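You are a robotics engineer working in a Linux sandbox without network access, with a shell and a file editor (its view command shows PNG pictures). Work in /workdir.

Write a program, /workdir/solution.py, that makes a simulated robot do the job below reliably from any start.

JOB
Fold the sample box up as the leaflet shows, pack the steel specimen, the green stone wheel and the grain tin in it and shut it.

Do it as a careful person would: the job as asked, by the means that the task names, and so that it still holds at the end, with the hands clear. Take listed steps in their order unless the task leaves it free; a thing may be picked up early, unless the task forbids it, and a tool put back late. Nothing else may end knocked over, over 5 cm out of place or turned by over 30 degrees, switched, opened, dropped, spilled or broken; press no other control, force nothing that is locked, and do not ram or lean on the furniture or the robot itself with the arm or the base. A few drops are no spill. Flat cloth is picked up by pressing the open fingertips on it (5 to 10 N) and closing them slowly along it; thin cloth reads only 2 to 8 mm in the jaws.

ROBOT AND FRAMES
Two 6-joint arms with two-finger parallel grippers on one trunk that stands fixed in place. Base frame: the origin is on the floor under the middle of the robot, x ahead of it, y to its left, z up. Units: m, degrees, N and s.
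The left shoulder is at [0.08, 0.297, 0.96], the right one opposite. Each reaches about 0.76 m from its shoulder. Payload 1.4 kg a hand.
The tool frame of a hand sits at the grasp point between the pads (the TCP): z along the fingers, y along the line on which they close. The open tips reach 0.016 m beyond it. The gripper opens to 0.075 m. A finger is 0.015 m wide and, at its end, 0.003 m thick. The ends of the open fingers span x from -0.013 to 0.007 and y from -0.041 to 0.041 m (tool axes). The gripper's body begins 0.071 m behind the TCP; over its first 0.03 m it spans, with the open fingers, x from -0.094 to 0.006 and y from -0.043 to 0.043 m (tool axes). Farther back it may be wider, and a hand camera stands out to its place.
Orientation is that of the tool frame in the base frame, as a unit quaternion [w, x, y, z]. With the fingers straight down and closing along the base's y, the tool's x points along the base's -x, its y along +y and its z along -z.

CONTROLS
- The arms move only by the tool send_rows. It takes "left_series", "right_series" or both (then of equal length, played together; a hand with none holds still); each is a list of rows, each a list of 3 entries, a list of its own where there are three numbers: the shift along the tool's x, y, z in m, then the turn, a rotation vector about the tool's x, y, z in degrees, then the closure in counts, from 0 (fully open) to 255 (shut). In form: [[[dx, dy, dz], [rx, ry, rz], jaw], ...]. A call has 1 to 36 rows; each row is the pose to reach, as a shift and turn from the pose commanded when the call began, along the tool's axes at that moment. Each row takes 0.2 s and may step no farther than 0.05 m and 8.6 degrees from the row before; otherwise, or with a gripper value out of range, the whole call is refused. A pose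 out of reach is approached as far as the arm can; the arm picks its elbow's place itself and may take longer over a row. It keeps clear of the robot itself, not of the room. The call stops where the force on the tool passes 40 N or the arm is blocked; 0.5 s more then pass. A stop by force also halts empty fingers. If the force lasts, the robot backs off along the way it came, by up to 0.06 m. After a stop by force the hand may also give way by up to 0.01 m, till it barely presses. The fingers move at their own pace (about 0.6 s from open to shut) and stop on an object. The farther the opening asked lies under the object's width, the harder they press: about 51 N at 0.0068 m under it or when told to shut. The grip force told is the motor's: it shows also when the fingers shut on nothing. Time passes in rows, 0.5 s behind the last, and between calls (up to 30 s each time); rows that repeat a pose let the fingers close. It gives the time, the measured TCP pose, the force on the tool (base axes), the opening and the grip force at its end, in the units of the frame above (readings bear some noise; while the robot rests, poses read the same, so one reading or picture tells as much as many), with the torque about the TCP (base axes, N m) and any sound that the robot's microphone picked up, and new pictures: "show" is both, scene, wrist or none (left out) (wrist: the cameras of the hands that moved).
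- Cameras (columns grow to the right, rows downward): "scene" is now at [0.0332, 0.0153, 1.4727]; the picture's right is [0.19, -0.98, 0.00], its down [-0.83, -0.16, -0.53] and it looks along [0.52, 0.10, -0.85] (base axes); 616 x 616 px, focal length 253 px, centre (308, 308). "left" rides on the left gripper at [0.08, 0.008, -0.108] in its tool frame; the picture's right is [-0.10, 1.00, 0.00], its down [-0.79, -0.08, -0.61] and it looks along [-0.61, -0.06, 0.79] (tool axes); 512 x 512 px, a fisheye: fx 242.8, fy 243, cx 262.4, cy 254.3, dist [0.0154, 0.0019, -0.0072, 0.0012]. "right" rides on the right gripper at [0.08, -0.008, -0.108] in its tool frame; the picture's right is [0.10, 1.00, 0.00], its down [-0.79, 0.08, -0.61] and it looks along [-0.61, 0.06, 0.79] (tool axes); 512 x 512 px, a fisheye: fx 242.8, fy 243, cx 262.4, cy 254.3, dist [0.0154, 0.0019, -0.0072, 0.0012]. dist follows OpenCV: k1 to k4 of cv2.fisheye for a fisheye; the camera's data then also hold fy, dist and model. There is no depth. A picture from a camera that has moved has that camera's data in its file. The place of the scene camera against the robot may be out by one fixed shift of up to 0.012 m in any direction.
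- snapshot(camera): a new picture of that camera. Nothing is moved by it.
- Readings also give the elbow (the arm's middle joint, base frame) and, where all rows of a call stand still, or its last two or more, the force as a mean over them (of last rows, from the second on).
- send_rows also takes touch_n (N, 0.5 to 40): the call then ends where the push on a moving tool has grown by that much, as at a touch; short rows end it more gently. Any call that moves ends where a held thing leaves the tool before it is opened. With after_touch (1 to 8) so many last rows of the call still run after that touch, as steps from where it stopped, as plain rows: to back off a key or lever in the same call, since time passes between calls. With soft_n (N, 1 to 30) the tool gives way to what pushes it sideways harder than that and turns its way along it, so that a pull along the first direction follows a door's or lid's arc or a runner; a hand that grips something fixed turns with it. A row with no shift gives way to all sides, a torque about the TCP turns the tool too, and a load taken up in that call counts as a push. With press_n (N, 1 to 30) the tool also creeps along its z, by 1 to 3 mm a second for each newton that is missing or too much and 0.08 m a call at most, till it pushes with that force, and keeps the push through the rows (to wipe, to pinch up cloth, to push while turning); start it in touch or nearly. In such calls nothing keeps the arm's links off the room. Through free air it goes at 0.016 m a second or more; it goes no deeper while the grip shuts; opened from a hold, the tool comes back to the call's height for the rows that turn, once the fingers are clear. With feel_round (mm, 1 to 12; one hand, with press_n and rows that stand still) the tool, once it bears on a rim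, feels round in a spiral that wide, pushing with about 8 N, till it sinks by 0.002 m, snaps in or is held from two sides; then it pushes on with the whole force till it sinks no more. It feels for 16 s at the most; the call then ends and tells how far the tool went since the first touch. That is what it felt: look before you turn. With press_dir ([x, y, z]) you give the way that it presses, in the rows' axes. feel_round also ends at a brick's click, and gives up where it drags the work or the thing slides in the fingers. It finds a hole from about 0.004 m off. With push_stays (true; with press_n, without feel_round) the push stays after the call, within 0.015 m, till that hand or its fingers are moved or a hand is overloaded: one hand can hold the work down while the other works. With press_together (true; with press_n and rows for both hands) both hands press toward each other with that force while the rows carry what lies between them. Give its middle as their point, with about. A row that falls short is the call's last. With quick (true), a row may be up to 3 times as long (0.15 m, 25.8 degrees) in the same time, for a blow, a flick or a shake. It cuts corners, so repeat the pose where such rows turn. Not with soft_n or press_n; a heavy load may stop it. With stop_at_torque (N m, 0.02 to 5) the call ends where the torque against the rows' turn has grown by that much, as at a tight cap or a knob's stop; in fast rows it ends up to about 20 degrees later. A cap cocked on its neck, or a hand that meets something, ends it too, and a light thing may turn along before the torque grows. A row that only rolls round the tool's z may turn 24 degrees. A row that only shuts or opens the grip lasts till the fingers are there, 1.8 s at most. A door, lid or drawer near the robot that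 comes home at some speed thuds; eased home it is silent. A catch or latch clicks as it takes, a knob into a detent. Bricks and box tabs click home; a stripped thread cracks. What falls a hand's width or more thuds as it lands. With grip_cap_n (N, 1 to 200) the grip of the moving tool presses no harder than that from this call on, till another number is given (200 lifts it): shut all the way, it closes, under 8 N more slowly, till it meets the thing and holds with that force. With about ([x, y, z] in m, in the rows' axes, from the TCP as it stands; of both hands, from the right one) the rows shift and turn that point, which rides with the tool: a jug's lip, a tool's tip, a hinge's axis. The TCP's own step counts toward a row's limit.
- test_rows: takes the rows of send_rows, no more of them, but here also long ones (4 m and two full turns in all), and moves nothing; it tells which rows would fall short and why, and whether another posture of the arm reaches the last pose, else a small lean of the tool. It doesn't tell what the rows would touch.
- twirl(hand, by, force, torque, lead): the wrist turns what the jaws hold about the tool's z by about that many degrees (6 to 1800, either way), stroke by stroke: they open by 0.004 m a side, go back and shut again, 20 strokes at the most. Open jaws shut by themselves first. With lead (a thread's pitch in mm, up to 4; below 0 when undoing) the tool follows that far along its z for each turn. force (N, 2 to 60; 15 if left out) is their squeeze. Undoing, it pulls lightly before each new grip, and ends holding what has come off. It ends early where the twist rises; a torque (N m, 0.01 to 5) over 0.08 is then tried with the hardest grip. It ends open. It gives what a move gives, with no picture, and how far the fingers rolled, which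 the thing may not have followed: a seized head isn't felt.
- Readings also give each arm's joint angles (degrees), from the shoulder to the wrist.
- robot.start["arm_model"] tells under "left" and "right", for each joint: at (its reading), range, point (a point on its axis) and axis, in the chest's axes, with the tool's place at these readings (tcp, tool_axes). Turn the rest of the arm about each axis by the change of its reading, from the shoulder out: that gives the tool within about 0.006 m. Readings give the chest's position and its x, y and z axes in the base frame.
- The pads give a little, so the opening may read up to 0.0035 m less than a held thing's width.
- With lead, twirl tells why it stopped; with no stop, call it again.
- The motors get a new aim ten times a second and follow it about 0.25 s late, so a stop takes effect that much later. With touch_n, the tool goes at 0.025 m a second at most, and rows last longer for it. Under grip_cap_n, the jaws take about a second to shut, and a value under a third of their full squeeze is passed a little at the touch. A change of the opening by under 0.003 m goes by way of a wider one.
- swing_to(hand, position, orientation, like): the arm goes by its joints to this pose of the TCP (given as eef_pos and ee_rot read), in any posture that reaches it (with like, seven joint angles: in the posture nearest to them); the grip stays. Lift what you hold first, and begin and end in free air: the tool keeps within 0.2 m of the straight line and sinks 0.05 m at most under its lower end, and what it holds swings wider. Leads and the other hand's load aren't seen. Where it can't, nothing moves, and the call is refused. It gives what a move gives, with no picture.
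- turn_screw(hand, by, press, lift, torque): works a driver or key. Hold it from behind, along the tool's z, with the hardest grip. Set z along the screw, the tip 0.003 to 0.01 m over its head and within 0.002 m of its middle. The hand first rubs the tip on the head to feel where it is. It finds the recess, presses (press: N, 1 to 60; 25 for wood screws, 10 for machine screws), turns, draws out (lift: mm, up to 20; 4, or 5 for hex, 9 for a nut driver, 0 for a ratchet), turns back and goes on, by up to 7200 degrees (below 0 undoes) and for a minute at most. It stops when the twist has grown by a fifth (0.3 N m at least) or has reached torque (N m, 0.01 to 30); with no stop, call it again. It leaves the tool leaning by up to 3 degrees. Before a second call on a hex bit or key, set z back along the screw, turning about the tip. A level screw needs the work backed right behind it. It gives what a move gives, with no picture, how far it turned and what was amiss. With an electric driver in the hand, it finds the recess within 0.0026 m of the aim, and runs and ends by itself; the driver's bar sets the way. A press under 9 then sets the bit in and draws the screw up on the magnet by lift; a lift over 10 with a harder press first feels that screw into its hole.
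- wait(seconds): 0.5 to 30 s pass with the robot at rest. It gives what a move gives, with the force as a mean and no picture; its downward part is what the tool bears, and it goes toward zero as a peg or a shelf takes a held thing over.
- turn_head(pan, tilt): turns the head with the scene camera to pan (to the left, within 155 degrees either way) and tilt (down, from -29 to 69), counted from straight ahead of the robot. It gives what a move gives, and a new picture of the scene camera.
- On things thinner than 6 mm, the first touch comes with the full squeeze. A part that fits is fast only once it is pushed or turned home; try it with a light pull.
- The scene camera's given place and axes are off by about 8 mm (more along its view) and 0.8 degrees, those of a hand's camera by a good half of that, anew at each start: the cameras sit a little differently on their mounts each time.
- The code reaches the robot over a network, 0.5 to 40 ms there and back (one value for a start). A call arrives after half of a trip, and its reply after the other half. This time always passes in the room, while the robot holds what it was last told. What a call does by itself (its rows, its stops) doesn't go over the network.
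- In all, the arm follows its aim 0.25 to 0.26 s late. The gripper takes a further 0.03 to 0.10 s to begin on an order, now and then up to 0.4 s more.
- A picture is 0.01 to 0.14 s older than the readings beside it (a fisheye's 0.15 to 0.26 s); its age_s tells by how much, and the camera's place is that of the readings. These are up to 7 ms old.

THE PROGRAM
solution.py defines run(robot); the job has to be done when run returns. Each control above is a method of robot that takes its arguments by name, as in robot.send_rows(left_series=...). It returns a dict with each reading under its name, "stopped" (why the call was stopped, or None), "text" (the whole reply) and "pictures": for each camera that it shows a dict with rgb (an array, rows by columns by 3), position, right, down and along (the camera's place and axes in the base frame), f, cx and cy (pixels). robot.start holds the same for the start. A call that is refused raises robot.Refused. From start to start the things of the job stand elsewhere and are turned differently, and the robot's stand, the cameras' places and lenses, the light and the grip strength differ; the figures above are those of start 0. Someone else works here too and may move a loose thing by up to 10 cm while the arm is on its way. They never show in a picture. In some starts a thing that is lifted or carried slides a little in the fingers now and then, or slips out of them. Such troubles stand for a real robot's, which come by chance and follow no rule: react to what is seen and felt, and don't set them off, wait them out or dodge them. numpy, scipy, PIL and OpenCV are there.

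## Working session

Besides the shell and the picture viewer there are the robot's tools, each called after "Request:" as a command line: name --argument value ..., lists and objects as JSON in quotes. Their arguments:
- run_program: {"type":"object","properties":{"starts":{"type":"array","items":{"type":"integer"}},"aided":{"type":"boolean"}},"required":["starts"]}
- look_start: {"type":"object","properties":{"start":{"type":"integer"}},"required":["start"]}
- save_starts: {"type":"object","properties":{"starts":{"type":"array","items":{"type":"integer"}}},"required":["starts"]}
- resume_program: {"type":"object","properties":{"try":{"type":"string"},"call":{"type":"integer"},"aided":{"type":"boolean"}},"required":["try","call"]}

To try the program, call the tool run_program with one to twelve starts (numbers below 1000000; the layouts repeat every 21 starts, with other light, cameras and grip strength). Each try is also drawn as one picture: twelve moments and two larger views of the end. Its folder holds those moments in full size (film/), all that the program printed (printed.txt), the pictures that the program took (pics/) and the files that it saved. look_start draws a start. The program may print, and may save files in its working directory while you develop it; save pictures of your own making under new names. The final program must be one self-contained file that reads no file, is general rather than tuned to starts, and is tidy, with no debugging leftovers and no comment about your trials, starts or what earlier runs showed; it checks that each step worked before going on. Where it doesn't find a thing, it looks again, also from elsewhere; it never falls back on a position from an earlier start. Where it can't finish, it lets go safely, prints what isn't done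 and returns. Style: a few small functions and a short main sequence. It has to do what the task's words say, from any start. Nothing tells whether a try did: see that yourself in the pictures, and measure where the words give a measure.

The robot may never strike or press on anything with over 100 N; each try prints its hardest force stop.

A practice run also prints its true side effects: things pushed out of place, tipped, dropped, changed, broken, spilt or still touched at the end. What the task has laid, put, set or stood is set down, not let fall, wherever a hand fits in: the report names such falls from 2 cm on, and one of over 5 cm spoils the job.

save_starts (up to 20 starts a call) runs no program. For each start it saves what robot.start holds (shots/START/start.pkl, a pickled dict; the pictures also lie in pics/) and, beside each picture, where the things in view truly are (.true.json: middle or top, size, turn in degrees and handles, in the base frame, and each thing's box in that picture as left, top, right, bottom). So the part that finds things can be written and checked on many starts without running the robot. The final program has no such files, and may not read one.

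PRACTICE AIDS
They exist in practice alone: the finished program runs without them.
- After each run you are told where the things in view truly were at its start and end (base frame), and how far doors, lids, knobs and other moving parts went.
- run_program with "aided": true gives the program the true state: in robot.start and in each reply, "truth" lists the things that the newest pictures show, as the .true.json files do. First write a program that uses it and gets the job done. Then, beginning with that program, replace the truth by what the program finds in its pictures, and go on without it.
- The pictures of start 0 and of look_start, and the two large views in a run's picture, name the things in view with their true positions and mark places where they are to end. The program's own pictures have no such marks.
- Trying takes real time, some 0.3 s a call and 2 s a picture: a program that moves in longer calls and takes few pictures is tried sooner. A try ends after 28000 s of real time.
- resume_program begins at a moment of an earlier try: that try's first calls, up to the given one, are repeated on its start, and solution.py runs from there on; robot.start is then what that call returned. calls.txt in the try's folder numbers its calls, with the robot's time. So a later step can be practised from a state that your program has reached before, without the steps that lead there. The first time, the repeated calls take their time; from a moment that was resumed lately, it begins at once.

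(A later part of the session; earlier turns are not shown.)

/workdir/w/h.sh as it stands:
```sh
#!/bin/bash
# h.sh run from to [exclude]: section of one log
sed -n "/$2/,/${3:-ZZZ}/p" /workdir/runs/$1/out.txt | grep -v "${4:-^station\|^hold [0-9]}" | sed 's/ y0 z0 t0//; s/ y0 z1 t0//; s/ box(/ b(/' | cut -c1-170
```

```bash
cd /workdir/w; cat src/d_job.py
```

```text
# ---------------------------------------------------------------- where to work

PARKED = {FRONT: finger(0.30, -0.40, 0.95, camera=180), BACK: finger(0.30, 0.40, 0.95, camera=180)}
ASIDE = {FRONT: finger(0.13, -0.60, 0.97, camera=105), BACK: finger(0.13, 0.60, 0.97, camera=255)}
ENOUGH = 22
WALL = -0.0682                       # middle of the finished front wall
LIFT = 0.07                          # the goods are looked at and carried at this height
SLOTS = {STEEL: (0, 0.038), WHEEL: (-0.033, -0.012), TIN: (0.033, -0.012)}
TRAY = {"front wall": 89.5, "wall top": 86, "inner wall": 94, "far side": 89, "near side": 89,
        "far front ear": 90, "near front ear": 90}
# How the back hand folds each panel: its pinch, the angle at which the jaws shut, and how far it bends the crease
PINCHES = {
    "far side": (pinch(0.022, 0.03, 26, -1), 56, 155),
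    "near side": (pinch(-0.022, 0.03, -26, 1), 56, 155),
    "near back ear": (pinch(0.006, 0.035, 85, -1), 10, 152),
    "far back ear": (pinch(-0.006, 0.035, -85, -1), 10, 152),
    "near front ear": (pinch(0.002, 0.033, -96, 1), 10, 143),
    "far front ear": (pinch(-0.002, 0.033, 90, 1), 30, 143),
    "far wing": (pinch(0.022, 0.018, 30, -1), 56, 155),
    "near wing": (pinch(-0.022, 0.018, -30, 1), 56, 155),
    "flap": (pinch(-0.025, 0.022, 10, -1), 56, 114),
}
EARS = [name for name in PINCHES if name.endswith(" ear")]
KEPT = 0.565                         # a crease springs back to this share of its bend
CORNER = (0.007, -SPAN / 2, TIP)     # of the front hand's trailing finger
# The back hand on the lid: angles of the back wall and the lid, how far out, and its lean
RISE = [(25, 5, 0.064, 68), (45, 6, 0.054, 66), (68, 6, 0.06, 62), (90, 6, 0.066, 56)]
FALL = [(91, 30, 0.1, 48), (90, 50, 0.105, 42), (88, 66, 0.105, 36)]
HOME = (90, 90, 0.115, 30)
STEADY = finger(0, -0.061, 0.053, 58)
OVERLOOK = finger(0, WALL - 0.03, 0.1, 20)
TUCK = [finger(0, y, z, 68) for y, z in ((-0.11, 0.09), (-0.05, 0.08), (-0.06, 0.055))]


def tipped(angle):
    """The tray tipped forward on the foot of its front wall."""
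    return shift(y=-0.073) @ spin("x", angle) @ shift(y=0.073)


HUNG = (shift(y=0.29) @ spin("x", -10) @ shift(y=-0.29), shift(z=0.04) @ spin("x", -13),
        {"back wall": 4, "lid": 4, "front wall": 10, "wall top": 5, "inner wall": 17})
TIPPED = (tipped(14), tipped(14), {"back wall": -5.5, "lid": -3})


class Job(Tracker):
    def __init__(self, rig):
        super().__init__(rig)
        self.room = None
        self.handle = None        # pose of the front hand in the box frame while it holds the box
        self.weight = 0           # newtons with which it then presses down
        self.latched = False      # whether the double front wall is finished
        self.load = None          # the hand that holds one of the goods, and its pose where it took that

    def survey(self):
        """A picture of the whole table, with the arms out of the way."""
        if self.room:
            for hand in OTHER:
                self.fly(hand, PARKED[hand])
        self.rig.travel(ASIDE, rest=1)
        return self.view("scene")

    def over_box(self, hand, T):
        """How many millimetres a hand, and a thing in it, keep from the box."""
        centres, radii = balls(hand, T, SPAN)
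        gaps = cKDTree(apply(self.box, rim_points(self.folds))).query(np.concatenate([centres, place(T)[..., None, :]], -2))[0]
        return 1000 * (gaps - np.r_[radii, 0.028]).min(-1)

    def fly(self, hand, goal, jaw=None):
        """Takes a hand to a goal, by a detour if the box or anything else is in the way."""
        rig = self.rig
        if np.allclose(rig.aim(hand), goal, atol=0.02) and jaw is None:
            return
        back, up = (g.ravel() for g in np.meshgrid((0, 0.04, 0.08), (0, 0.03, 0.06, 0.09, 0.12)))
        way = np.array([rig.aim(hand), *rig.arch(hand, goal, 9)])
        rise = np.minimum(up[:, None], np.maximum(TABLE + 0.22 - way[:, 2, 3], 0))
        ways = shift(-back[:, None] * np.sin(np.linspace(0, np.pi, len(way))), 0, rise) @ way
        ways = within_limits(hand, ways.reshape(-1, 4, 4)).reshape(ways.shape)
        centres, radii = balls(hand, ways, SPAN)
        gaps = np.minimum(1000 * np.minimum(self.room.to_things(centres), to_body(centres)) - 1000 * radii, 30).min(-1)
        free = np.minimum(gaps, self.over_box(hand, ways))
        best = np.argmax(np.minimum(free, 20).sum(-1) - 60 * (up + back))
        log("fly", hand, "up", up[best], "back", back[best], "free", free[best].min().round())
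        rig.go(hand, *ways[best], goal, jaw=jaw, step=0.045, turn=8.4, rest=1)

    def size_up(self):
        """Finds the blank, the room and the goods, and learns the errors of the arms and the scene camera."""
        self.rig.turn_head(0, 60)
        for _ in range(2):
            view = self.survey()
            self.box, found = find_box(view, self.folds, MIDDLE, (0.22, 0.36))
            log("blank", place(self.box), yaw_of(self.box), found)
            if abs(yaw_of(self.box)) < 90:
                break
            self.rig.mirror()
        self.room = Room(view)
        for hand in OTHER:
            self.calibrate(hand)
        view = self.survey()
        seen, _ = find_box(view, self.folds, place(self.box)[:2], (0.05, 0.05), yaw_of(self.box), 8)
        self.scene_error = shift(*(place(self.box) - place(seen))[:2])
        log("scene error", place(self.scene_error))
        view.pose = self.scene_error @ view.pose
        self.room = Room(view)
        for name in SIZES:
            pose, found = find_good(view, name, MIDDLE, (0.3, 0.65))
            self.said_good(name, pose, found)
            if found > 0.3:
                self.room.goods[name] = pose

    def lookouts(self, hand, count):
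        """Unlike poses from which a hand's camera sees much of the flat blank."""
        rng, n = np.random.default_rng(0), 2500
        middle = place(self.box, (0, 0.06, 0))
        poses = finger(*rng.uniform((0.25, middle[1] - 0.3, 0.82, 0, 0, 0),
                                    (0.5, middle[1] + 0.3, 0.9, 50, 360, 360), (n, 6)).T)
        rim = apply(inv(poses @ shift(0.08, 0, -0.108) @ spin("y", -25)), apply(self.box, corners({})))
        good = ((rim[..., 2] > 0.7 * norm(rim, axis=-1)) & (norm(rim, axis=-1) < 0.4)).mean(-1)
        good[slack(hand, poses, self.room, SPAN, PARKED[OTHER[hand]]) < 25] = 0
        poses = poses[np.argsort(-good)[:120]]
        q = joints(hand, poses)[0] * (1, 1, 1, 1, 1, 0.5)
        chosen = [0]
        while len(chosen) < count:
            chosen.append(np.argmax(norm(q[:, None] - q[chosen], axis=-1).min(1)))
        return poses[sorted(chosen, key=lambda i: q[i, 5])]

    def calibrate(self, hand):
        """Learns the errors of an arm's joints from views of the blank."""
        fits = 0
        for pose in self.lookouts(hand, 5):
            self.rig.travel({hand: pose}, {hand: SPAN}, rest=1)
            fits += self.look(hand, moved=True)
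        self.rig.travel({hand: PARKED[hand]})
        if fits < 2:
            raise Trouble("the blank could not be measured")

    def station(self, poses, near=None, effort=0):
        """A pose for the box on the table from which the hands can take pairs of poses
        (front hand, back hand; box frame), and not far from where it is."""
        near = self.box if near is None else near
        x, y, yaw = (g.ravel() for g in np.meshgrid(
            np.arange(0.26, 0.5, 0.015), np.arange(-0.28, 0.22, 0.03), np.arange(-35, 50, 7.0)))
        boxes = on_table(*(np.r_[g, now] for g, now in ((x, near[0, 3]), (y, near[1, 3]), (yaw, yaw_of(near)))))
        rim = apply(boxes, rim_points(self.folds)[::6])
        score = 1000 * np.min([self.room.to_things(rim).min(-1), self.room.left - rim[..., 1].max(-1) + 0.03,
                               2 * self.room.to_brink(apply(boxes, [(0, 0.04, 0), (0, -0.08, 0)])).min(-1) - 0.06], 0)
        for front, back, *rest in poses:
            solid = not rest or rest[0]
            live = score > 0
            A = None if front is None else boxes[live] @ front
            for hand, T, other in ((FRONT, A, None), (BACK, None if back is None else boxes[live] @ back, A)):
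                if T is not None:
                    score[live] = np.minimum(score[live], slack(hand, T, self.room, other=other if solid else None,
                                                                solid=solid))
        cost = 40 * norm(place(boxes) - place(near), axis=-1) + 0.1 * abs(yaw_of(boxes) - yaw_of(near))
        cost[:-1] += effort
        best = np.argmax(np.minimum(score, ENOUGH) - cost)
        log("station", place(boxes[best])[:2], yaw_of(boxes[best]).round(), "slack", score[best].round())
        if score[best] <= 0:
            raise Trouble("no room to work on the box")
        return boxes[best]

    # ------------------------------------------------------------ moving the goods

    def plan_transfer(self, name, pose, goals, costs):
        """The best hand and grip to take one of the goods from a pose to one of several others.
        Returns the hand, its pose at the thing, the grip, and the goal."""
        sources = pose @ spin("z", np.arange(0, 360, 180 if name == STEEL else 15))
        options, opening = [], SIZES[name][1] + 0.012
        for hand in OTHER:
            for lean, heading in itertools.product((-25, -12, 0, 12, 24), (0, 90) if name == STEEL else (0,)):
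                grip = finger(0, 0, 0.004 + abs(lean) / 6000, lean, heading + 180, heading)
                opening = SIZES[name][heading == 0] + 0.01

                def scores(poses, opening):
                    tools = poses @ grip
                    tips = apply(tools, [(0, s * (opening / 2 + 0.004), TIP) for s in (-1, 1)])
                    free = np.min([slack(hand, tools, self.room, opening), slack(hand, shift(z=LIFT) @ tools, self.room),
                                   self.off_box(tools, opening) * 1.5 + 10, self.over_box(hand, shift(z=0.06) @ tools) + 18,
                                   self.over_box(hand, tools) + 30, self.room.to_things(tips).min(-1) * 1000 + 4], 0)
                    return np.minimum(free, ENOUGH) - 0.02 * abs(joints(hand, tools)[0][:, 5])

                taking, leaving = scores(sources, SPAN), scores(goals, opening) - costs
                worth = min(taking.max(), leaving.max() + 5) + 0.3 * leaving.max() - 0.2 * abs(lean + 6) - heading / 30
                options.append((worth, taking.max(), hand, sources[taking.argmax()] @ grip, grip, goals[leaving.argmax()], lean, heading, leaving.max()))
        best = max(options, key=lambda option: option[0])
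        log("transfer", name, best[2], "lean", best[6], best[7], "slack", best[1].round(), best[8].round(), "to", place(best[5]))
        return best[2:6]

    def seek(self, name, attempt):
        """Looks for one of the goods, from another place at each attempt."""
        if attempt % 3 == 2:
            hand = list(OTHER)[attempt % 2]
            self.fly(OTHER[hand], PARKED[OTHER[hand]])
            self.fly(hand, self.box @ finger(0, -0.03, 0.12, 0, 0, 180), SPAN)
            view = self.view(hand)
        else:
            self.rig.turn_head((0, 25, -25)[attempt // 2 % 3], 60)
            view = self.survey()
            self.rig.turn_head(0, 60)
        pose, found = find_good(view, name, MIDDLE, (0.3, 0.65))
        self.said_good(name, pose, found)
        return pose if found > 0.2 else None

    def grasp(self, hand, tool, ray):
        """Grips and lifts a thing that was seen along a ray. How far along it the thing lies depends on the
        hand's true height, so the open fingers feel for the table first."""
        rig = self.rig
        rig.go(hand, shift(z=0.03) @ tool)
        rig.go(hand, pushing(hand, shift(z=-0.014) @ tool, -2 * Z), step=0.006, rest=1)
        ends = apply(rig.pose(hand), [(x, y, TIP) for x in (-0.011, 0.006) for y in (-0.039, 0.039)])
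        high = ends[:, 2].min() - TABLE
        log("felt", round(high * 1000, 1), "F", rig.force(hand), "shift", ray * high / ray[2] * 1000)
        tool = shift(*ray * np.clip(high, -0.02, 0.012) / ray[2]) @ tool
        rig.go(hand, shift(z=0.004) @ tool, tool, rest=1)
        log("rest", 1000 * (place(rig.pose(hand)) - place(tool)))
        rig.go(hand, shift(*0.7 * (place(tool) - place(rig.pose(hand))) - 0.001 * Z) @ tool, rest=1)
        log("rest", 1000 * (place(rig.pose(hand)) - place(tool)))
        rig.go(hand, rig.aim(hand), jaw=0, rest=3)
        log("grip", round(rig.width(hand) * 1000, 1))
        rig.go(hand, shift(z=LIFT) @ tool, step=0.02)
        self.load = (hand, tool) if rig.width(hand) > 0.012 else None
        return self.load is not None

    def pick_up(self, name, goals, costs):
        """Looks at one of the goods from above, again if it has moved, and grips it."""
        pose = self.room.goods.pop(name, None)
        for attempt in range(8):
            if pose is None:
                pose = self.seek(name, attempt)
            if pose is None:
                continue
            hand, tool, grip, goal = self.plan_transfer(name, pose, goals, costs)
            self.fly(OTHER[hand], PARKED[OTHER[hand]])
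            self.fly(hand, shift(z=LIFT) @ tool, SPAN)
            view = self.view(hand)
            seen, found = find_good(view, name, place(pose)[:2], (0.12, 0.12))
            self.said_good(name, seen, found)
            pose, before = (seen if found > 0.45 else None), pose
            if pose is None or norm(place(pose) - place(before)) > 0.02:
                continue
            if name == STEEL:
                tool = pose @ spin("z", 180 * round(yaw_of(inv(pose) @ tool @ inv(grip)) / 180)) @ grip
            else:
                tool = shift(*(place(pose) - place(before))) @ tool
            if self.grasp(hand, tool, place(pose, SIZES[name][2] * Z) - place(view.pose)):
                return hand, grip, goal
        raise Trouble(f"the {name} could not be picked up")

    def set_down(self, hand, tool):
        """Lowers what the hand holds till it bears, and lets go. Tells whether it was still held."""
        rig = self.rig
        rig.go(hand, shift(z=LIFT) @ tool, shift(z=0.02) @ tool, step=0.02)
        rig.go(hand, pushing(hand, tool, -2 * Z), step=0.008, rest=1)
        self.note("set", hand)
        width, self.load = rig.width(hand), None
        rig.go(hand, rig.aim(hand), rig.aim(hand), tool, shift(z=LIFT) @ tool, jaw=min(width + 0.012, SPAN), step=0.02)
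        return width > 0.012

    def clear_table(self, goal):
        """Puts aside the goods that lie where the blank will be slid about."""
        poses = [between(self.box, goal, s) for s in (0, 0.5, 1)]
        poses += [on_table(0.37, y, yaw) for y in (-0.08, 0.12) for yaw in (-12, 20)]
        swept = apply(np.array(poses), np.r_[corners({}), [(0, -0.23, 0)]]).reshape(-1, 3)
        sides = ConvexHull(swept[:, :2]).equations

        def clearance(points):
            return (points[..., :2] @ sides[:, :2].T + sides[:, 2]).max(-1)
< truncated lines 270-571 >
...    first = max(first, self.folds[name])
        above = self.scoop(name, grip, first) @ shift(z=-0.04)
        goal = self.station([(self.handle, self.at(name, grip, a), a <= 140 or name in EARS) for a in (first, 50, 100, utmost)]
                            + [(self.handle, T) for T in (above, self.at(name, grip, 85) @ shift(z=-0.04))])
        rig.go(BACK, shift(z=0.02) @ rig.aim(BACK))
        self.carry(goal, shift(z=0.015) @ goal @ above)
        rig.go(BACK, goal @ above, jaw=0.045)
        self.look_held({name: 6, SHEET[name][0]: 3})
        rig.go(BACK, self.box @ self.scoop(name, grip, first), step=0.02)
        self.note("gape", BACK)
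        rig.go(BACK, self.box @ self.at(name, grip, first), jaw=0, step=0.008, rest=2)
        self.check_pinch(BACK, name)
        self.folds[name] = max(first, 40)
        rig.go(BACK, *(shift(z=0.008) @ self.box @ self.at(name, grip, a) for a in (first, self.folds[name])), turn=5)

    def fold(self, name):
        self.keep_hold()
        if "front ear" in name and self.weight < 14:
            self.flatten_front()
        if name in EARS or self.folds[name] > 35:
            self.pinch_standing(name)
        else:
            self.pinch_flat(name)
        self.crease(name)

    def wall(self, angles):
        """Frame of the inner wall for angles of the three front creases."""
        return panel("inner wall", dict(zip(("front wall", "wall top", "inner wall"), angles)))

    def raise_front(self):
        """While the back hand presses on the base, the front hand stands the front wall up."""
        rig = self.rig
        self.keep_hold()
        grip = inv(self.wall((0, 2, self.folds["inner wall"] if self.weight < 14 else 23))) @ self.handle
        up = [(0, 2, 21), (20, 3, 17), (38, 4, 15), (56, 4, 15)]
        busy = [self.wall(a) @ grip for a in up[3:]] + [finger(0, y, z) for y, z in ((-0.06, 0.03),)] + [finger(0, y, z, 54) for y, z in ((-0.115, 0.065), (-0.05, 0.06))]
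        hold = finger(0, 0.025, CARD, 30, -40, 210)
        goal = self.station([(T, hold) for T in busy] + [(self.handle, inv(self.box) @ self.press(BACK, hold, -14 * Z), False)]
                            + [(finger(0, WALL, z), None) for z in (0.005, 0.07)])
        rig.go(BACK, shift(z=0.02) @ rig.aim(BACK))
        before, self.box = self.box, goal
        hold, = self.hold_pose(BACK, [place(goal, (0, 0.025, CARD))], goal @ busy)
        self.box = before
        self.carry(goal, shift(z=0.07) @ hold)
        self.look_held({})
        hold = self.box @ inv(goal) @ hold
        rig.go(BACK, shift(z=0.06) @ hold, jaw=0)
        rig.go(BACK, hold, pushing(BACK, hold, -14 * Z), step=0.02)
        self.hold = hold
        self.note("hold", BACK)
        def lifted(angles, force):
            return self.press(FRONT, self.wall(angles) @ grip, force * panel("front wall", {"front wall": angles[0]})[:3, 2])
        for a, f in zip(up, (0, 2.2, 2.8, 3.4)):
            rig.go(FRONT, lifted(a, f), turn=8)
            self.note("up", FRONT)
        rig.wait(3)
        rig.go(FRONT, lifted((44, 2, 14), 1.5), lifted((31, 1, 14), 0))
        self.note("back", FRONT)
        rig.go(FRONT, rig.aim(FRONT), rig.aim(FRONT), rig.aim(FRONT) @ shift(z=-0.045), jaw=0.025)
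        self.note("free", FRONT)
        self.handle = None
        self.folds.update({"front wall": 30, "wall top": 1, "inner wall": 14})

    def rolling(self, angles, reach, lean, opening):
        """The hand with its upper fingertip so far out on the inner wall."""
        return finger(*place(self.wall(angles), (0, reach, -CARD / 2)), lean) @ shift(y=-opening / 2)

    def roll(self, *steps):
        """Each step: angles of the three front creases, the fingertip's place on the inner wall (mm),
        the hand's lean, its opening (mm), and its forces forward and down."""
        for angles, reach, lean, opening, push, down in steps:
            opening /= 1000
            T = self.rolling(angles, reach / 1000, lean, opening)
            command = self.press(FRONT, T, (0, push, -down), (0, opening / 2, TIP))
            self.rig.go(FRONT, command, jaw=opening, step=0.012, turn=5, rest=1)
            self.note("roll", FRONT, (0, opening / 2, TIP))

    def roll_over(self):
        """Rolls the inner wall over the ears. It is first pushed far out, since a hard push would turn the
        ears into its way, and then near its root, which folds the wall's top."""
        rig = self.rig
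        rig.go(FRONT, self.box @ shift(z=0.02) @ self.rolling((32, 1, 14), 0.035, 76, 0.025) @ shift(z=-0.05), rest=1)
        self.loosen(0.002, 1)
        self.look(FRONT, {"front wall": 5, "wall top": 2, "inner wall": 6})
        rest = self.folds["front wall"], 1, self.folds["inner wall"]
        rig.go(FRONT, self.box @ self.rolling(rest, 0.028, 76, 0.02) @ shift(z=-0.04), jaw=0.02)
        self.roll((rest, 28, 76, 20, 0, 0), ((52, 3, 14), 28, 76, 30, 1.7, -0.8), ((72, 4, 15), 28, 74, 40, 2.5, 0),
                  ((90, 6, 16), 28, 66, 48, 3, 1), ((90, 20, 24), 28, 55, 52, 3, 3),
                  ((90, 38, 32), 28, 44, 56, 1.8, 5), ((90, 55, 40), 28, 36, 56, 0.5, 6.5))
        rig.wait(2)
        for more in (0, -2, 1.5, -1, 2.5):
            self.roll(((80, 42, 26), 28, 50, 50, 0, 0), ((48, 36, 19), 22, 68, 40, -0.3, -0.5),
                      ((48, 36, 19), 11, 68, 36, -0.3, 0), ((70, 38, 20), 11, 62, 42, 2.3, 0.5),
                      ((90, 42, 21), 11, 54, 43, 3.8 + more, 3), ((90, 68, 23), 11, 45, 42, 2.8 + more, 11),
                      ((90, 92, 23), 12, 36, 42, 1 + more / 2, 13))
            rig.wait(1.5)
            self.roll(((90, 95, 37), 26, 24, 35, 0, 9))
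            if place(inv(self.box) @ rig.pose(FRONT), (0, 0.0175, TIP))[2] < 0.038:
                return self.roll(((90, 95, 50), 35, 10, 31, 0, 10), ((90, 95, 60), 44, 0, 30, 0, 10))
        raise Trouble("the top of the front wall does not fold")

    def on_wall(self, opening, down=0, lean=0):
        """Command for fingers that reach down to the foot of the front wall on both its sides."""
        return self.press(FRONT, finger(0, WALL + max(opening - 0.008, 0) / 2, 0.008, lean), -down * Z)

    def take_wall(self):
        """Pinches the double front wall, which is the box's handle from now on."""
        rig = self.rig
        self.handle, self.weight = finger(0, WALL, 0.022), 6
        rig.go(FRONT, self.box @ self.handle, rest=1)
        rig.go(FRONT, self.box @ self.handle, jaw=0, rest=3)
        self.note("wall", FRONT)
        if not 0.006 < rig.width(FRONT) < 0.011:
            raise Trouble("the front wall is not in the fingers")
        self.handle = shift(z=place(inv(self.box) @ rig.pose(FRONT), (0, 0, TIP))[2] - 0.022) @ self.handle
        self.follow()

    def seat(self):
        """Squeezes the inner wall home at its foot. Rocking that pinch inward works the tabs into their slots."""
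        rig = self.rig
        rig.go(FRONT, self.on_wall(0.03, 8), self.on_wall(0.03, 2), rest=1)
        self.note("deep", FRONT)
        for opening in (0.02, 0.015):
            rig.go(FRONT, self.on_wall(opening), jaw=opening, rest=2)
        for _ in range(8):
            self.latched = rig.clicks >= 2
            rig.go(FRONT, self.on_wall(0.01, 0, 6), rest=1)
            rig.go(FRONT, rig.aim(FRONT), jaw=0, rest=4)
            rig.go(FRONT, self.on_wall(0.01, 9, -3), rest=2, turn=3)
            rig.go(FRONT, self.on_wall(0.01, 5, -1), jaw=0.016, rest=2)
            self.note("rock", FRONT)
            if self.latched:
                break
        else:
            raise Trouble("the tabs do not click home")
        self.folds.update(TRAY)
        rig.go(FRONT, self.on_wall(0), jaw=0.025)
        self.take_wall()
        rig.go(BACK, self.hold, shift(z=0.1) @ self.hold)

    def on_lid(self, back, lid, reach, lean):
        """The back hand's fingertips on the outside of the lid."""
        return finger(*place(panel("lid", {"back wall": back, "lid": lid}), (0, reach, -0.004)), lean, 270)

    def push_lid(self, back, lid, reach, lean, force, pull=0.0):
        """Command for that pose with a push on the lid, and a pull along it that keeps its crease straight."""
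        axes = panel("lid", {"back wall": back, "lid": lid})[:3, :3]
        return self.press(BACK, self.on_lid(back, lid, reach, lean), axes @ (0, pull, force))

    def shutting_poses(self):
        return ([(STEADY, self.on_lid(*p)) for p in RISE[1:] + FALL[:2]] + [(T, self.on_lid(*FALL[-1])) for T in TUCK]
                + [(None, self.on_lid(*HOME))])

    def leave_wall(self):
        self.rig.go(FRONT, self.box @ self.handle, jaw=0.03, rest=2)
        self.rig.go(FRONT, self.box @ shift(z=0.07) @ self.handle, jaw=SPAN, rest=1)
        self.handle = None

    def raise_back(self):
        """Creases the back wall upright, and leaves the tray at a place where it can be packed and shut."""
        rig, under = self.rig, finger(0, 0.2, 0.02, 68, 270)
        self.keep_hold()
        inside = [finger(x, y, z, 12, 0) for x, y in SLOTS.values() for z in (0.005, 0.005 + LIFT)]
        goal = self.station([(tipped(16) @ self.handle, shift(y=y) @ under) for y in (0, 0.07)]
                            + [(self.handle, self.on_lid(*p)) for p in RISE] + self.shutting_poses()
                            + [(T, None) for T in inside] + [(None, T) for T in inside])
        self.carry(goal, goal @ shift(0, 0.08, 0.07) @ under, goal @ tipped(16) @ self.handle)
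        rig.go(BACK, self.box @ shift(y=0.08) @ under, self.box @ under, jaw=0)
        self.note("under", BACK)
        rig.move({FRONT: [self.holding(self.box)], BACK: [self.push_lid(*RISE[0], 1.5)]}, step=0.012, turn=4)
        self.follow()
        self.note("down", BACK)
        rig.go(BACK, *(self.push_lid(*p, 1.7, 0.7) for p in RISE[1:]), rest=1)
        self.note("rise", BACK)
        rig.wait(3)
        rig.go(BACK, *(self.push_lid(*p, 0) for p in RISE[:0:-1]), self.box @ shift(y=0.1) @ self.on_lid(*RISE[1]))
        self.note("left", BACK)
        self.follow()
        self.folds.update({"back wall": 36, "lid": 1})
        self.leave_wall()
        self.fly(BACK, PARKED[BACK])
        self.look(FRONT, {"back wall": 12, "lid": 12})
        if self.folds["back wall"] < 24:
            raise Trouble("the back wall does not stay up")

    def on_flap(self, folds, force):
        """Command for the front hand's fingertips to push the flap toward the lid's hinge."""
        T = finger(*place(panel("flap", {**self.folds, **folds}), (0, 0.026, -0.003)), 68)
        return self.press(FRONT, T, force * np.array([0, 0.98, -0.2]))

    def shut(self):
        rig = self.rig
        self.fly(BACK, PARKED[BACK])
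        self.hover(FRONT, OVERLOOK, {"back wall": 8, "lid": 8}, SPAN)
        goal = self.station(self.shutting_poses(), effort=16)
        if not np.allclose(goal, self.box, atol=0.012):
            self.keep_hold()
            self.carry(goal)
            self.leave_wall()
            self.hover(FRONT, OVERLOOK)
        behind = self.box @ shift(y=0.1) @ self.on_lid(*RISE[1])
        rig.travel({FRONT: self.box @ shift(z=0.03) @ STEADY}, {FRONT: 0})
        self.fly(BACK, behind, 0)
        rig.move({FRONT: [self.box @ STEADY, self.press(FRONT, STEADY, -8 * Z)], BACK: [behind, behind]})
        self.note("steady", FRONT)
        rig.go(BACK, *(self.push_lid(*p, 1.5, 0.7) for p in RISE[1:]), rest=1)
        self.note("rise", BACK)
        for p in FALL[:2]:
            rig.go(BACK, self.push_lid(*p, 1.7), rest=1)
            self.note("fall", BACK)
        rig.go(FRONT, self.box @ shift(z=0.005) @ STEADY, self.box @ shift(y=-0.03, z=0.01) @ STEADY, self.box @ TUCK[0], step=0.02)
        rig.go(BACK, self.push_lid(*FALL[2], 1.5), rest=1)
        self.note("fall", BACK)
        self.folds.update({"back wall": 88, "lid": 66, "far back ear": 90, "near back ear": 90})
        self.look(FRONT, {"back wall": 3, "lid": 6, "flap": 4})
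        rest = self.folds["flap"]
        rig.go(FRONT, shift(z=0.003) @ self.on_flap({"flap": rest - 15}, 0), *(self.on_flap({"flap": a}, f) for a, f in ((rest, 0), (85, 2), (105, 4.3))), step=0.012, rest=1)
        self.note("tuck", FRONT)
        rig.move({FRONT: [self.on_flap({"back wall": 88, "lid": 78, "flap": 103}, 4.3)], BACK: [self.push_lid(88, 80, 0.105, 34, 2.5)]}, step=0.008, rest=1)
        self.note("in", FRONT)
        rig.go(FRONT, self.box @ shift(y=-0.04, z=0.005) @ TUCK[2])
        self.note("off", FRONT)
        rig.go(BACK, self.push_lid(*HOME, 8), step=0.012, rest=2)
        self.note("home", BACK)
        rig.wait(4)
        rig.go(BACK, self.push_lid(*HOME, 0.1), self.box @ shift(z=0.09) @ self.on_lid(*HOME), step=0.012)
        self.note("left", BACK)
        self.check_shut()

    def check_shut(self):
        """Looks whether the lid has stayed down."""
        self.fly(BACK, PARKED[BACK])
        self.rig.go(FRONT, self.box @ shift(y=-0.02) @ OVERLOOK, jaw=SPAN)
        self.rig.wait(4)
        self.folds.update({"back wall": 88, "lid": 92, "flap": 86, "far wing": 89, "near wing": 89})
        self.loosen(0.004, 2)
        if self.look(FRONT, {"back wall": 3, "lid": 6}, moved=True) and self.folds["back wall"] + self.folds["lid"] > 172:
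            return
        self.folds.update({"back wall": 52, "lid": 50, "flap": 62})
        raise Trouble("the lid does not stay down")

    # ------------------------------------------------------------ when a step goes wrong

    def release(self, hand):
        """Takes the strain off a hand that is low down, opens it a little and draws it back and up."""
        rig, here = self.rig, self.rig.pose(hand)
        if here[2, 3] < TABLE + 0.13:
            back = here @ shift(z=-0.05)
            rig.go(hand, here, jaw=min(rig.width(hand) + 0.025, SPAN) if rig.width(hand) > 0.001 else None, rest=1)
            rig.go(hand, back, shift(z=max(TABLE + 0.13 - back[2, 3], 0)) @ back)

    def put_down(self):
        """Puts down what the hands have lifted, and takes the back hand off the box."""
        if self.load and self.rig.width(self.load[0]) > 0.012:
            hand, tool = self.load
            self.fly(hand, shift(z=LIFT) @ tool)
            self.set_down(hand, tool)
        self.release(BACK)
        if self.holds():
            self.follow()
            self.rig.go(FRONT, self.holding(self.box))

    def let_go(self):
        self.put_down()
        self.release(FRONT)
        self.handle = None
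        for hand in OTHER if self.room else ():
            self.fly(hand, PARKED[hand])

    def persist(self, step, *args):
        """Does a step, and tries it again from a fresh look if it goes wrong."""
        for attempt in range(3):
            try:
                return step(*args)
            except Trouble as trouble:
                log("RETRY", trouble)
                self.put_down()
                if self.room and (attempt or not self.holds()):
                    self.let_go()
                    self.find_again()
        step(*args)
```

```bash
cd /workdir/w; sed -n 268,575p src/d_job.py
```

```text
        def clearance(points):
            return (points[..., :2] @ sides[:, :2].T + sides[:, 2]).max(-1)

        for name, pose in list(self.room.goods.items()):
            spots = grid((*MIDDLE, TABLE), (0.24, 0.6, 0), (0.03, 0.03, 1)).reshape(-1, 3)
            spots = spots[(self.room.to_brink(spots) > 0.055) & (self.room.to_things(spots, name) > 0.065)
                          & (clearance(spots) > clearance(place(pose)) + 0.025)]
            log("clearance", name, clearance(place(pose)))
            if clearance(place(pose)) > 0.035 or not len(spots):
                continue
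            costs = 25 * norm(spots - place(pose), axis=-1) + 300 * np.maximum(0.07 - clearance(spots), 0)
            spots, costs = spots[np.argsort(costs)[:25]], np.sort(costs)[:25] - costs.min()
            goals = shift(*spots.T)[:, None] @ spin("z", np.arange(0, 360, 45))
            for _ in range(4):
                hand, grip, spot = self.pick_up(name, goals.reshape(-1, 4, 4), costs.repeat(8))
                self.fly(hand, shift(z=LIFT) @ spot @ grip)
                if self.set_down(hand, spot @ grip):
                    self.room.goods[name] = spot
                    break

    def find_again(self):
        """Looks for the box on the whole table."""
        box, found = find_box(self.survey(), self.folds, MIDDLE, (0.22, 0.4), yaw_of(self.box), 60)
        log("box again", place(box), found)
        self.lies_at(box, 0.01, 3)

    def in_place(self, hand, loose=None):
        """Looks at the box, which may have been moved. Tells whether it is about where it was."""
        before = self.box
        self.loosen(0.003, 1.5)
        return self.look(hand, loose, moved=True) and norm(place(self.box) - place(before)) < 0.017

    def hover(self, hand, pose, loose=None, jaw=None):
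        """Takes a hand to a pose over the box, following the box if that has been moved."""
        for attempt in range(5):
            self.fly(hand, self.box @ pose, jaw)
            if self.in_place(hand, loose):
                return
            if attempt % 2:
                self.find_again()
        raise Trouble("the box is not found")

    def pack(self, name):
        x, y = SLOTS[name]
        slots = shift(x, y, CARD) @ spin("z", np.arange(0, 360, 180 if name == STEEL else 15))
        for _ in range(4):
            hand, grip, slot = self.pick_up(name, self.box @ slots, 0)
            tool = inv(self.box) @ slot @ grip
            self.hover(hand, shift(z=LIFT) @ tool)
            if self.rig.width(hand) > 0.012 and self.set_down(hand, self.box @ tool):
                return
        raise Trouble(f"the {name} is not in the box")

    # ------------------------------------------------------------ holding the box

    def first_station(self, effort=0):
        edge = [shift(0, -0.0375) @ finger(0, -0.171 + 0.075, z, 12) for z in (0, 0.05)]
        edge += [finger(0, y, z, 52) @ shift(y=SPAN / 2) for y, z in ((-0.196, 0.025), (-0.183, 0.002), (-0.15, 0.004))]
        goods, self.room.goods = self.room.goods, {}
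        goal = self.station([(T, finger(0, 0.05, CARD, 25, 300, 200)) for T in edge]
                            + [(finger(0, -0.15, -0.01, 64), None, False)], effort=effort)
        self.room.goods = goods
        return goal

    def drag(self, goal):
        """Both hands press on the flat blank and slide it toward a goal."""
        rig, spots = self.rig, {FRONT: (0, -0.1, CARD), BACK: (0, 0.12, CARD)}
        ends = {hand: [place(box, spot) for box in (self.box, goal)] for hand, spot in spots.items()}
        tools = {FRONT: self.hold_pose(FRONT, ends[FRONT], [np.array([finger(*p, 20, 270) for p in ends[BACK]])[:, None]])}
        tools[BACK] = self.hold_pose(BACK, ends[BACK], [tools[FRONT][:, None]])
        rig.travel({hand: shift(z=0.05) @ tools[hand][0] for hand in OTHER}, dict.fromkeys(OTHER, 0), rest=1)
        if not self.in_place(FRONT):
            return
        paths = {}
        for hand, (start, end) in tools.items():
            way = place(end) - place(start)
            down, along = -6 * Z, 4.3 * way / (norm(way) + 0.002)
            paths[hand] = [start, pushing(hand, start, down), *(pushing(hand, T, down + along) for T in (start, between(start, end, 0.5), end)),
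                           pushing(hand, end, down)]
        rig.move(paths, step=0.012, rest=1)
        for hand in OTHER: self.note("drag", hand)
        rig.move({hand: [end, shift(z=0.07) @ end] for hand, (_, end) in tools.items()}, step=0.02, rest=1)
        self.lies_at(between(self.box, goal, 0.75), 0.02, 5)
        self.look(FRONT, moved=True)
        self.look(BACK, moved=True)

    def set_out(self):
        """Clears the table and brings the blank to where its inner wall can be lifted."""
        self.clear_table(self.first_station())
        for attempt in range(6):
            goal = self.first_station(4 + attempt)
            if norm(place(goal) - place(self.box)) < 0.005 and abs(yaw_of(inv(goal) @ self.box)) < 1:
                return
            self.drag(goal)

    def off_box(self, T, opening=0.0):
        """How many millimetres the wedge of a hand's fingers keeps from the box's raised edges."""
        rim = rim_points(self.folds)
        x, y, z = np.moveaxis(apply(inv(T) @ self.box, rim[rim[:, 2] > 0.012]), -1, 0)
        up = TIP - z
        faces = [x - 0.007, -up, (-x - 0.013 - 0.85 * up) / 1.31, (abs(y) - opening / 2 - 0.003 - 0.32 * up) / 1.05]
        gap = np.max(faces, 0).min(-1, initial=1) - CARD / 2
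        return 1000 * gap

    def hold_pose(self, hand, points, busy):
        """Poses in which a hand's shut fingers press on points of the room, clear of the other hand's poses."""
        lean, toward, camera = (g.ravel() for g in np.meshgrid((0, 10, 20, 30, 38), range(0, 360, 30), range(0, 360, 30)))
        ways = np.array([finger(*point, lean, toward, camera) for point in points])
        score = np.min([slack(hand, shift(z=up) @ ways, self.room, other=T) for T in busy for up in (0, 0.06)]
                       + [self.off_box(ways) + 12, slack(hand, pushing(hand, ways, -14 * Z), None, solid=False) + 3], (0, 1))
        best = np.argmax(np.minimum(score, 35) - 0.1 * lean - 0.02 * abs(joints(hand, ways[0])[0][:, 5]))
        log("hold", lean[best], toward[best], camera[best], "slack", score[best].round())
        return ways[:, best]

    def press(self, hand, T, force, tip=(0, 0, TIP)):
        """Command for a pose and a force that are given in the box frame."""
        return pushing(hand, self.box @ T, self.box[:3, :3] @ force, tip)

    def holding(self, box):
        """Command of the front hand that keeps the box down on the table at a pose."""
        return pushing(FRONT, box @ self.handle, -self.weight * Z)

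    def carry(self, goal, back=None, end=None):
        """Slides the box to a goal, its front a little off the table."""
        way = [shift(z=0.01) @ between(self.box, goal, s) @ self.handle for s in np.linspace(0, 1, 4)]
        paths = {FRONT: [*way, self.holding(goal) if end is None else end]}
        if back is not None:
            paths[BACK] = self.rig.arch(BACK, back, 5)
        self.rig.move(paths, step=0.035, turn=8)
        self.follow()

    def holds(self):
        return self.handle is not None and self.rig.width(FRONT) > 0.001

    def follow(self):
        if not self.holds():
            raise Trouble("the box has slipped out of the fingers")
        self.lies_at(self.rig.pose(FRONT) @ inv(self.handle))

    def keep_hold(self):
        """Takes hold of the box unless the front hand has it: by the inner wall, or by the finished front wall."""
        if self.holds():
            return
        if self.latched:
            self.fly(BACK, PARKED[BACK])
            self.hover(FRONT, finger(0, WALL, 0.09), jaw=SPAN)
            self.rig.go(FRONT, self.box @ finger(0, WALL, 0.065), jaw=0.03, rest=1)
            self.take_wall()
        else:
            self.set_out()
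            self.take_handle()

    def look_held(self, loose):
        """Looks at the box that the front hand holds on the table, and learns how it is held."""
        if not self.look(BACK, loose, moved=True):
            raise Trouble("the box does not look as it should")
        self.handle = planar(inv(self.box) @ self.rig.pose(FRONT) @ inv(self.handle)) @ self.handle

    def blade(self, y, z, lean, push=0.0, lift=0.0, cock=0.0):
        """The front hand's trailing finger at a point; cocked, one corner is both lowest and foremost."""
        T = shift(-0.005, y, z) @ spin("z", -15 * cock) @ spin("y", -8 * cock) @ finger(0, 0, 0, lean)
        return self.press(FRONT, T @ shift(-CORNER[0], -CORNER[1]), (0, push, lift), CORNER)

    def lift_edge(self, angles, push=5.0):
        """Presses a corner of the finger against the inner wall's cut edge and takes that through some angles."""
        rig, blade, edge, tip = self.rig, self.blade, -0.171, CORNER

        def raised(angle):
            c, s, spring = np.cos(np.radians(angle)), np.sin(np.radians(angle)), min(1.2, angle / 10)
            return blade(edge + 0.091 * (1 - c), floor + 0.091 * s, 12, push * c + spring * s, spring * c - push * s, 1)

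        rig.go(FRONT, blade(edge - 0.01, 0.012, 12, cock=1), blade(edge - 0.009, 0, 12, 0, -3, 1), step=0.02)
        floor = place(inv(self.box) @ rig.pose(FRONT), CORNER)[2]
        rig.go(FRONT, blade(edge, floor, 12, 3, -3.5, 1), blade(edge, floor, 12, push + 1.5, -3.5, 1), step=0.008)
        self.note("push", FRONT, tip)
        rig.go(FRONT, *map(raised, angles), step=0.012)
        self.note("top", FRONT, tip)
        last = min(angles[-1], 14)
        rig.go(FRONT, *map(raised, np.linspace(angles[-1], last, 4)), blade(edge - 0.015, 0.0016 * last, 12, cock=1), step=0.012)
        self.note("off", FRONT, tip)

    def bend_up(self):
        """Creases the front end a little, unless its edge is off the table. A small lift leaves the
        edge just high enough for the finger to catch it for a big one."""
        for _ in range(5):
            if panel("far tab", self.folds)[2, 3] > 0.009:
                return
            self.lift_edge([6])
            self.lift_edge([6, 12, 18, 24, 30, 36])
            self.rig.go(FRONT, self.blade(-0.196, 0.025, 50), rest=1)
            self.loosen(0.003, 1)
            self.look(FRONT, {"front wall": 4, "wall top": 2, "inner wall": 2})
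        raise Trouble("the inner wall does not come up")

    def take_handle(self):
        """Gets a finger under the flat inner wall, and pinches it."""
        rig, blade, edge, tip = self.rig, self.blade, -0.171, CORNER
        hold, = self.hold_pose(BACK, [place(self.box, (0, 0.05, CARD))], self.box @ [finger(0, -0.06, 0.04, 15), finger(0, -0.12, 0.03, 55)])
        rig.travel({BACK: shift(z=0.05) @ hold, FRONT: blade(edge - 0.025, 0.05, 12, cock=1)}, {BACK: 0, FRONT: SPAN})
        rig.go(BACK, hold, pushing(BACK, hold, -14 * Z), step=0.02)
        if not self.in_place(FRONT, {name: 5 for name in ("front wall", "inner wall") if self.folds[name]}):
            raise Trouble("the blank has been moved")
        self.bend_up()
        rig.go(FRONT, blade(edge - 0.012, 0.01, 50), blade(edge - 0.01, 0.002, 50, 0, -1.5), step=0.01)
        floor = place(inv(self.box) @ rig.pose(FRONT), CORNER)[2]
        self.note("down", FRONT, tip)
        rig.go(FRONT, blade(edge - 0.008, floor + 0.001, 50), blade(edge + 0.018, floor + 0.002, 54, 0.5), step=0.007)
        self.note("under", FRONT, tip)
        self.folds.update({"front wall": 1, "wall top": 8, "inner wall": 26})
        self.handle, self.weight = panel("inner wall", self.folds) @ pinch(-0.012, 0.018, -8, 1), 7
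        rig.go(FRONT, self.box @ shift(z=-0.002) @ self.handle @ shift(y=SPAN / 2 - 0.003), step=0.012)
        self.note("in", FRONT, tip)
        rig.go(FRONT, self.box @ self.handle, jaw=0, step=0.013, rest=1)
        rig.go(FRONT, pushing(FRONT, self.box @ self.handle, -15 * Z), rest=1)
        self.note("press", FRONT)
        rig.go(FRONT, self.holding(self.box), rest=1)
        self.check_pinch(FRONT, "inner wall")
        self.handle = planar(inv(self.box) @ rig.pose(FRONT) @ inv(self.handle)) @ self.handle
        rig.go(BACK, hold, shift(z=0.08) @ hold)
        self.note("free", FRONT)

    # ------------------------------------------------------------ folding

    def at(self, name, grip, angle=None):
        """Pose of a hand that grips a panel which is folded to an angle, in the box frame."""
        return panel(name, self.folds if angle is None else {**self.folds, name: angle}) @ grip

    def scoop(self, name, grip, first, deeper=0.0):
        """Open jaws round a panel, turned so that their closing folds it to a first angle."""
        T, tips = self.at(name, grip, first), (0, 0, TIP)
        return shift(*(place(self.at(name, shift(y=-deeper) @ grip), tips) - place(T, tips))) @ T

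    def check_pinch(self, hand, name):
        self.note("pinch", hand)
        if self.rig.width(hand) < 0.001:
            raise Trouble(f"the {name} is not in the fingers")

    def crease(self, name):
        """Turns a pinched panel far over, holds it there so that it stays up, and lets it go."""
        rig, (grip, _, utmost) = self.rig, PINCHES[name]

        def way(start, end, count):
            return [self.box @ self.at(name, grip, angle) for angle in np.linspace(start, end, count + 1)[1:]]

        forces = [1.5] * 5 + [9 if "side" in name else 1.5]
        rig.go(BACK, *(pushing(BACK, T, -force * Z) for T, force in zip(way(self.folds[name], utmost, 6), forces)), turn=8)
        self.note("stop", BACK)
        rig.wait(5)
        doubt = 9 if rig.width(BACK) > 0.001 else 25
        rig.go(BACK, *way(utmost, KEPT * utmost, 4), turn=8)
        rig.go(BACK, rig.aim(BACK), rig.aim(BACK), rig.aim(BACK) @ shift(z=-0.05), jaw=0.025)
        self.note("free", BACK)
        ears = [ear for ear in EARS if SHEET[ear][0] == name]
        self.folds.update({name: KEPT * utmost, **dict.fromkeys(ears, -14)})
        self.follow()
        self.look_held({name: doubt, **dict.fromkeys(ears, 9)})
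        if self.folds[name] < KEPT * utmost - 12:
            raise Trouble(f"the {name} does not stay up")

    def pinch_flat(self, name):
        """Lifts the box so that the back hand can pinch a panel that lies flat, and puts it down with the panel
        raised. While the front hand is lifted by one transform, the box hangs at another, its creases sagging."""
        rig, (grip, first, _) = self.rig, PINCHES[name]
        lift, hang, sag = TIPPED if self.latched else HUNG
        end_poses = [(self.handle, self.at(name, grip, a), a <= 140) for a in (90, 120, 140, 152)]
        end_poses += [(None, self.at(name, grip, 85) @ shift(z=-0.05))]
        flat, self.folds = self.folds, {**self.folds, **sag}
        try:
            scoop = hang @ self.scoop(name, grip, first, 0.013)
            far_off = scoop @ shift(z=-0.05)
            begin = self.station([(lift @ self.handle, T) for T in (far_off, scoop, hang @ self.at(name, grip, first))])
            end = self.station(end_poses, begin)
            rig.travel({BACK: shift(z=0.06) @ begin @ far_off}, {BACK: 0.07})
            self.carry(begin, begin @ far_off, begin @ lift @ self.handle)
            self.box = begin @ hang
            self.loosen(0.005, 2, 0.006, 2)
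            self.look(BACK, dict.fromkeys(sag, 3))
            scoop = self.box @ self.scoop(name, grip, first, 0.013)
            rig.go(BACK, scoop @ shift(z=-0.04), scoop, step=0.02)
            self.note("gape", BACK)
            rig.go(BACK, self.box @ self.at(name, grip, first), jaw=0, step=0.007, rest=1)
            self.check_pinch(BACK, name)
        finally:
            self.folds = flat
        hung, goal = self.box, end @ planar(inv(begin @ hang) @ self.box)
        shares = (0.33, 0.67, 1)
        rig.move({FRONT: [*(between(begin @ lift, end, s) @ self.handle for s in shares[:-1]), self.holding(end)],
                  BACK: [between(hung, goal, s) @ self.at(name, grip, first + (75 - first) * s) for s in shares]})
        self.lies_at(goal)
        self.note("down", BACK)
        self.folds[name] = 75

    def flatten_front(self):
        """Holds the inner wall lower and harder, so that the wall's top lies flat under the ears."""
        hinge = FLAT["inner wall"]
        self.handle, self.weight = hinge @ spin("x", -10) @ inv(hinge) @ self.handle, 14
        self.folds.update({"front wall": 0.1, "wall top": 2, "inner wall": 23})
        self.rig.go(FRONT, self.holding(self.box), rest=1)
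        self.note("flat", FRONT)

    def pinch_standing(self, name):
        """Pinches a panel that stands off the table, and starts it on its way."""
        rig, (grip, first, utmost) = self.rig, PINCHES[name]
        first = max(first, self.folds[name])
        above = self.scoop(name, grip, first) @ shift(z=-0.04)
        goal = self.station([(self.handle, self.at(name, grip, a), a <= 140 or name in EARS) for a in (first, 50, 100, utmost)]
                            + [(self.handle, T) for T in (above, self.at(name, grip, 85) @ shift(z=-0.04))])
        rig.go(BACK, shift(z=0.02) @ rig.aim(BACK))
```

```bash
cd /workdir/w; ./h.sh 076_start11 "==== roll" | head -70; ./h.sh 076_start12 "==== roll" "==== far wing" | head -40
```

```text
==== roll (call 209)
look211 r 190/18 d(-2 -2 0|0 -0 -1) F:29/31 T:1/1 I:13/13 S:89/85 b(0 1) y1 z0 t0 
roll   t=376 r (0 -141 48.3) F(-0.0 0.3 0.1) w=20.1 g=0 b(0 1) y1 z0 t0 
roll   t=377 r (-1 -118 69.8) F(0.6 -0.5 -1.4) w=29.8 g=0 b(0 1) y1 z0 t0 F=51 T=2 I=14 
roll   t=378 r (0 -91 84.8) F(1.2 -1.5 0.6) w=40.0 g=0 b(0 1) y1 z0 t0 ef=85 F=68 T=6 I=18 
roll   t=380 r (0 -60 88.5) F(-0.5 -1.3 0.8) w=48.1 g=0 b(0 1) y1 z0 t0 Ef=89 ef=89 F=87 
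roll   t=381 r (0 -49 83.7) F(-0.0 -2.3 2.9) w=52.3 g=1 b(0 1) y1 z0 t0 F=91 T=11 I=24 
roll   t=382 r (0 -38 72.3) F(0.1 -0.2 4.5) w=56.7 g=2 b(0 1) y1 z0 t0 Ef=92 ef=92 T=22 I=36 
roll   t=384 r (0 -39 51.8) F(-0.0 0.7 3.3) w=56.5 g=1 b(0 1) y1 z0 t0 Ef=89 ef=88 F=84 T=24 I=75 
roll   t=388 r (1 -53 72.2) F(0.6 0.2 1.2) w=50.2 g=0 b(0 1) y1 z0 t0 F=76 T=16 I=59 
roll   t=390 r (1 -101 70.7) F(0.7 0.1 0.8) w=39.6 g=0 b(0 1) y1 z0 t0 Ef=83 ef=83 F=49 T=11 I=44 
roll   t=390 r (0 -103 60.6) F(0.7 -0.1 1.6) w=35.7 g=0 b(0 1) y1 z0 t0 I=46 
roll   t=392 r (-1 -80 68.1) F(0.8 -1.6 1.0) w=42.4 g=0 b(0 1) y1 z0 t0 F=67 I=47 
roll   t=393 r (0 -57 64.1) F(0.2 -2.0 2.0) w=42.6 g=1 b(0 1) y1 z0 t0 Ef=88 ef=88 F=84 T=15 I=57 
roll   t=395 r (-1 -57 49.0) F(1.0 1.1 6.8) w=43.3 g=3 b(0 1) y1 z0 t0 T=23 I=88 
roll   t=396 r (-1 -59 37.0) F(-0.3 2.8 7.3) w=43.2 g=3 b(0 1) y1 z0 t0 s=87 F=89 I=120 
roll   t=399 r (-1 -50 23.8) F(1.0 2.0 3.0) w=35.6 g=2 b(0 1) y1 z0 t0 S=87 T=21 I=129 
roll   t=401 r (0 -46 9.8) F(0.5 2.2 1.5) w=30.6 g=1 b(0 1) y1 z0 t0 
roll   t=402 r (0 -44 1.2) F(0.2 -0.6 4.6) w=30.5 g=0 b(0 1) y1 z0 t0 T=20 
==== seat (call 232)
deep   t=405 r (0 -57 3.7) F(-0.0 -1.1 -0.4) w=30.6 g=1 b(0 1) y1 z0 t0 T=18 I=128 
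rock   t=414 r (0 -70 2.7) F(0.4 1.3 2.6) w=15.9 g=0 b(2 -3) T=55 I=120 
rock   t=420 r (0 -70 2.3) F(0.7 0.3 1.8) w=15.5 g=0 b(3 -4) y-1 z0 t0 T=53 
rock   t=426 r (0 -70 2.5) F(-0.8 2.1 0.5) w=15.6 g=0 b(3 -4) y-1 z0 t0 s=89 
rock   t=432 r (0 -74 2.6) F(0.6 0.6 2.8) w=15.8 g=0 b(3 -5) T=59 
rock   t=438 r (0 -74 2.3) F(0.6 1.1 4.4) w=15.6 g=0 b(3 -5) 
rock   t=445 r (0 -74 2.4) F(0.9 0.9 3.1) w=15.7 g=0 b(3 -5) 
rock   t=451 r (0 -72 2.6) F(1.3 1.3 1.6) w=15.5 g=0 b(3 -5) T=56 
rock   t=457 r (0 -73 2.3) F(0.7 0.2 2.6) w=15.7 g=0 b(3 -5) 
TROUBLE the tabs do not click home ['line 1452, in seat']
==== roll (call 150)
look152 r 174/12 d(-1 0 0|-0 0 0) F:30/31 T:1/1 I:14/12 S:90/85 b(-1 0) 
roll   t=278 r (0 -141 49.5) F(0.1 -0.6 0.4) w=20.1 g=0 b(-1 0) 
roll   t=280 r (0 -116 69.6) F(-0.0 -1.3 -1.1) w=30.1 g=0 b(-1 0) F=51 T=3 I=14 
roll   t=281 r (-1 -89 82.0) F(-0.1 -1.9 -0.3) w=40.1 g=0 b(-1 0) S=84 F=68 T=6 I=18 
roll   t=282 r (-1 -60 85.6) F(-0.4 -0.6 1.1) w=47.9 g=0 b(-1 0) Ef=89 ef=89 F=87 
roll   t=283 r (0 -48 80.7) F(-0.5 -1.3 3.3) w=52.4 g=1 b(-1 0) F=91 T=12 I=26 
roll   t=285 r (0 -37 68.7) F(-0.6 -0.2 4.9) w=56.7 g=2 b(-1 0) Ef=92 ef=93 T=29 I=36 
roll   t=286 r (0 -37 51.2) F(0.2 0.9 4.2) w=56.7 g=2 b(-1 0) Ef=89 ef=89 F=84 T=60 I=39 
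roll   t=290 r (0 -52 71.7) F(-0.6 -0.1 0.9) w=50.7 g=0 b(-1 0) F=76 T=45 I=27 
roll   t=292 r (0 -100 68.3) F(-0.8 0.1 -0.7) w=39.5 g=0 b(-1 0) Ef=82 ef=82 F=49 T=32 I=20 
roll   t=293 r (0 -102 56.4) F(-0.2 0.5 -0.2) w=35.6 g=0 b(-1 0) 
roll   t=294 r (-1 -79 64.5) F(-0.9 -1.1 -0.3) w=42.4 g=1 b(-1 0) Ef=86 ef=86 F=68 T=34 
roll   t=295 r (-1 -54 62.3) F(0.5 -1.7 2.6) w=42.7 g=1 b(-1 0) Ef=90 ef=91 F=88 T=42 I=23 
roll   t=297 r (-1 -54 44.2) F(0.9 0.9 5.2) w=43.2 g=3 b(-1 0) S=88 s=88 T=80 I=36 
roll   t=298 r (-1 -54 35.9) F(0.5 1.0 8.2) w=43.2 g=3 b(-1 0) T=90 I=46 
roll   t=301 r (0 -48 20.8) F(0.9 1.8 2.7) w=35.3 g=1 b(-1 0) T=97 I=54 
roll   t=303 r (-2 -46 5.3) F(-1.5 -0.3 3.5) w=31.2 g=1 b(-1 0) I=62 
roll   t=304 r (-1 -46 3.2) F(-1.0 -0.4 6.5) w=30.5 g=0 b(-1 0) 
==== seat (call 173)
deep   t=306 r (0 -57 5.3) F(0.7 1.2 0.7) w=28.2 g=3 b(-1 0) T=96 I=60 
   FAULT stopped in row 3 (right hand): the held thing left the tool; the comma [] of 3
rock   t=316 r (1 -67 4.1) F(0.5 0.2 3.7) w=16.0 g=0 b(0 -2) y-1 z0 t0 T=78 I=100 
   SOUND heard: click, click ['heard']
rock   t=322 r (-2 -71 4.2) F(2.0 1.4 2.8) w=15.6 g=0 b(0 -3) y-1 z0 t0 T=82 I=97 
rock   t=328 r (-3 -72 3.9) F(1.5 0.8 5.2) w=15.4 g=0 b(1 -3) y-1 z0 t0 T=85 I=95 
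wall   t=331 r (-1 -69 18.4) F(0.9 -0.5 -0.1) w=8.5 g=58 b(1 -3) y-1 z0 t0 
==== far wing (call 194)
```

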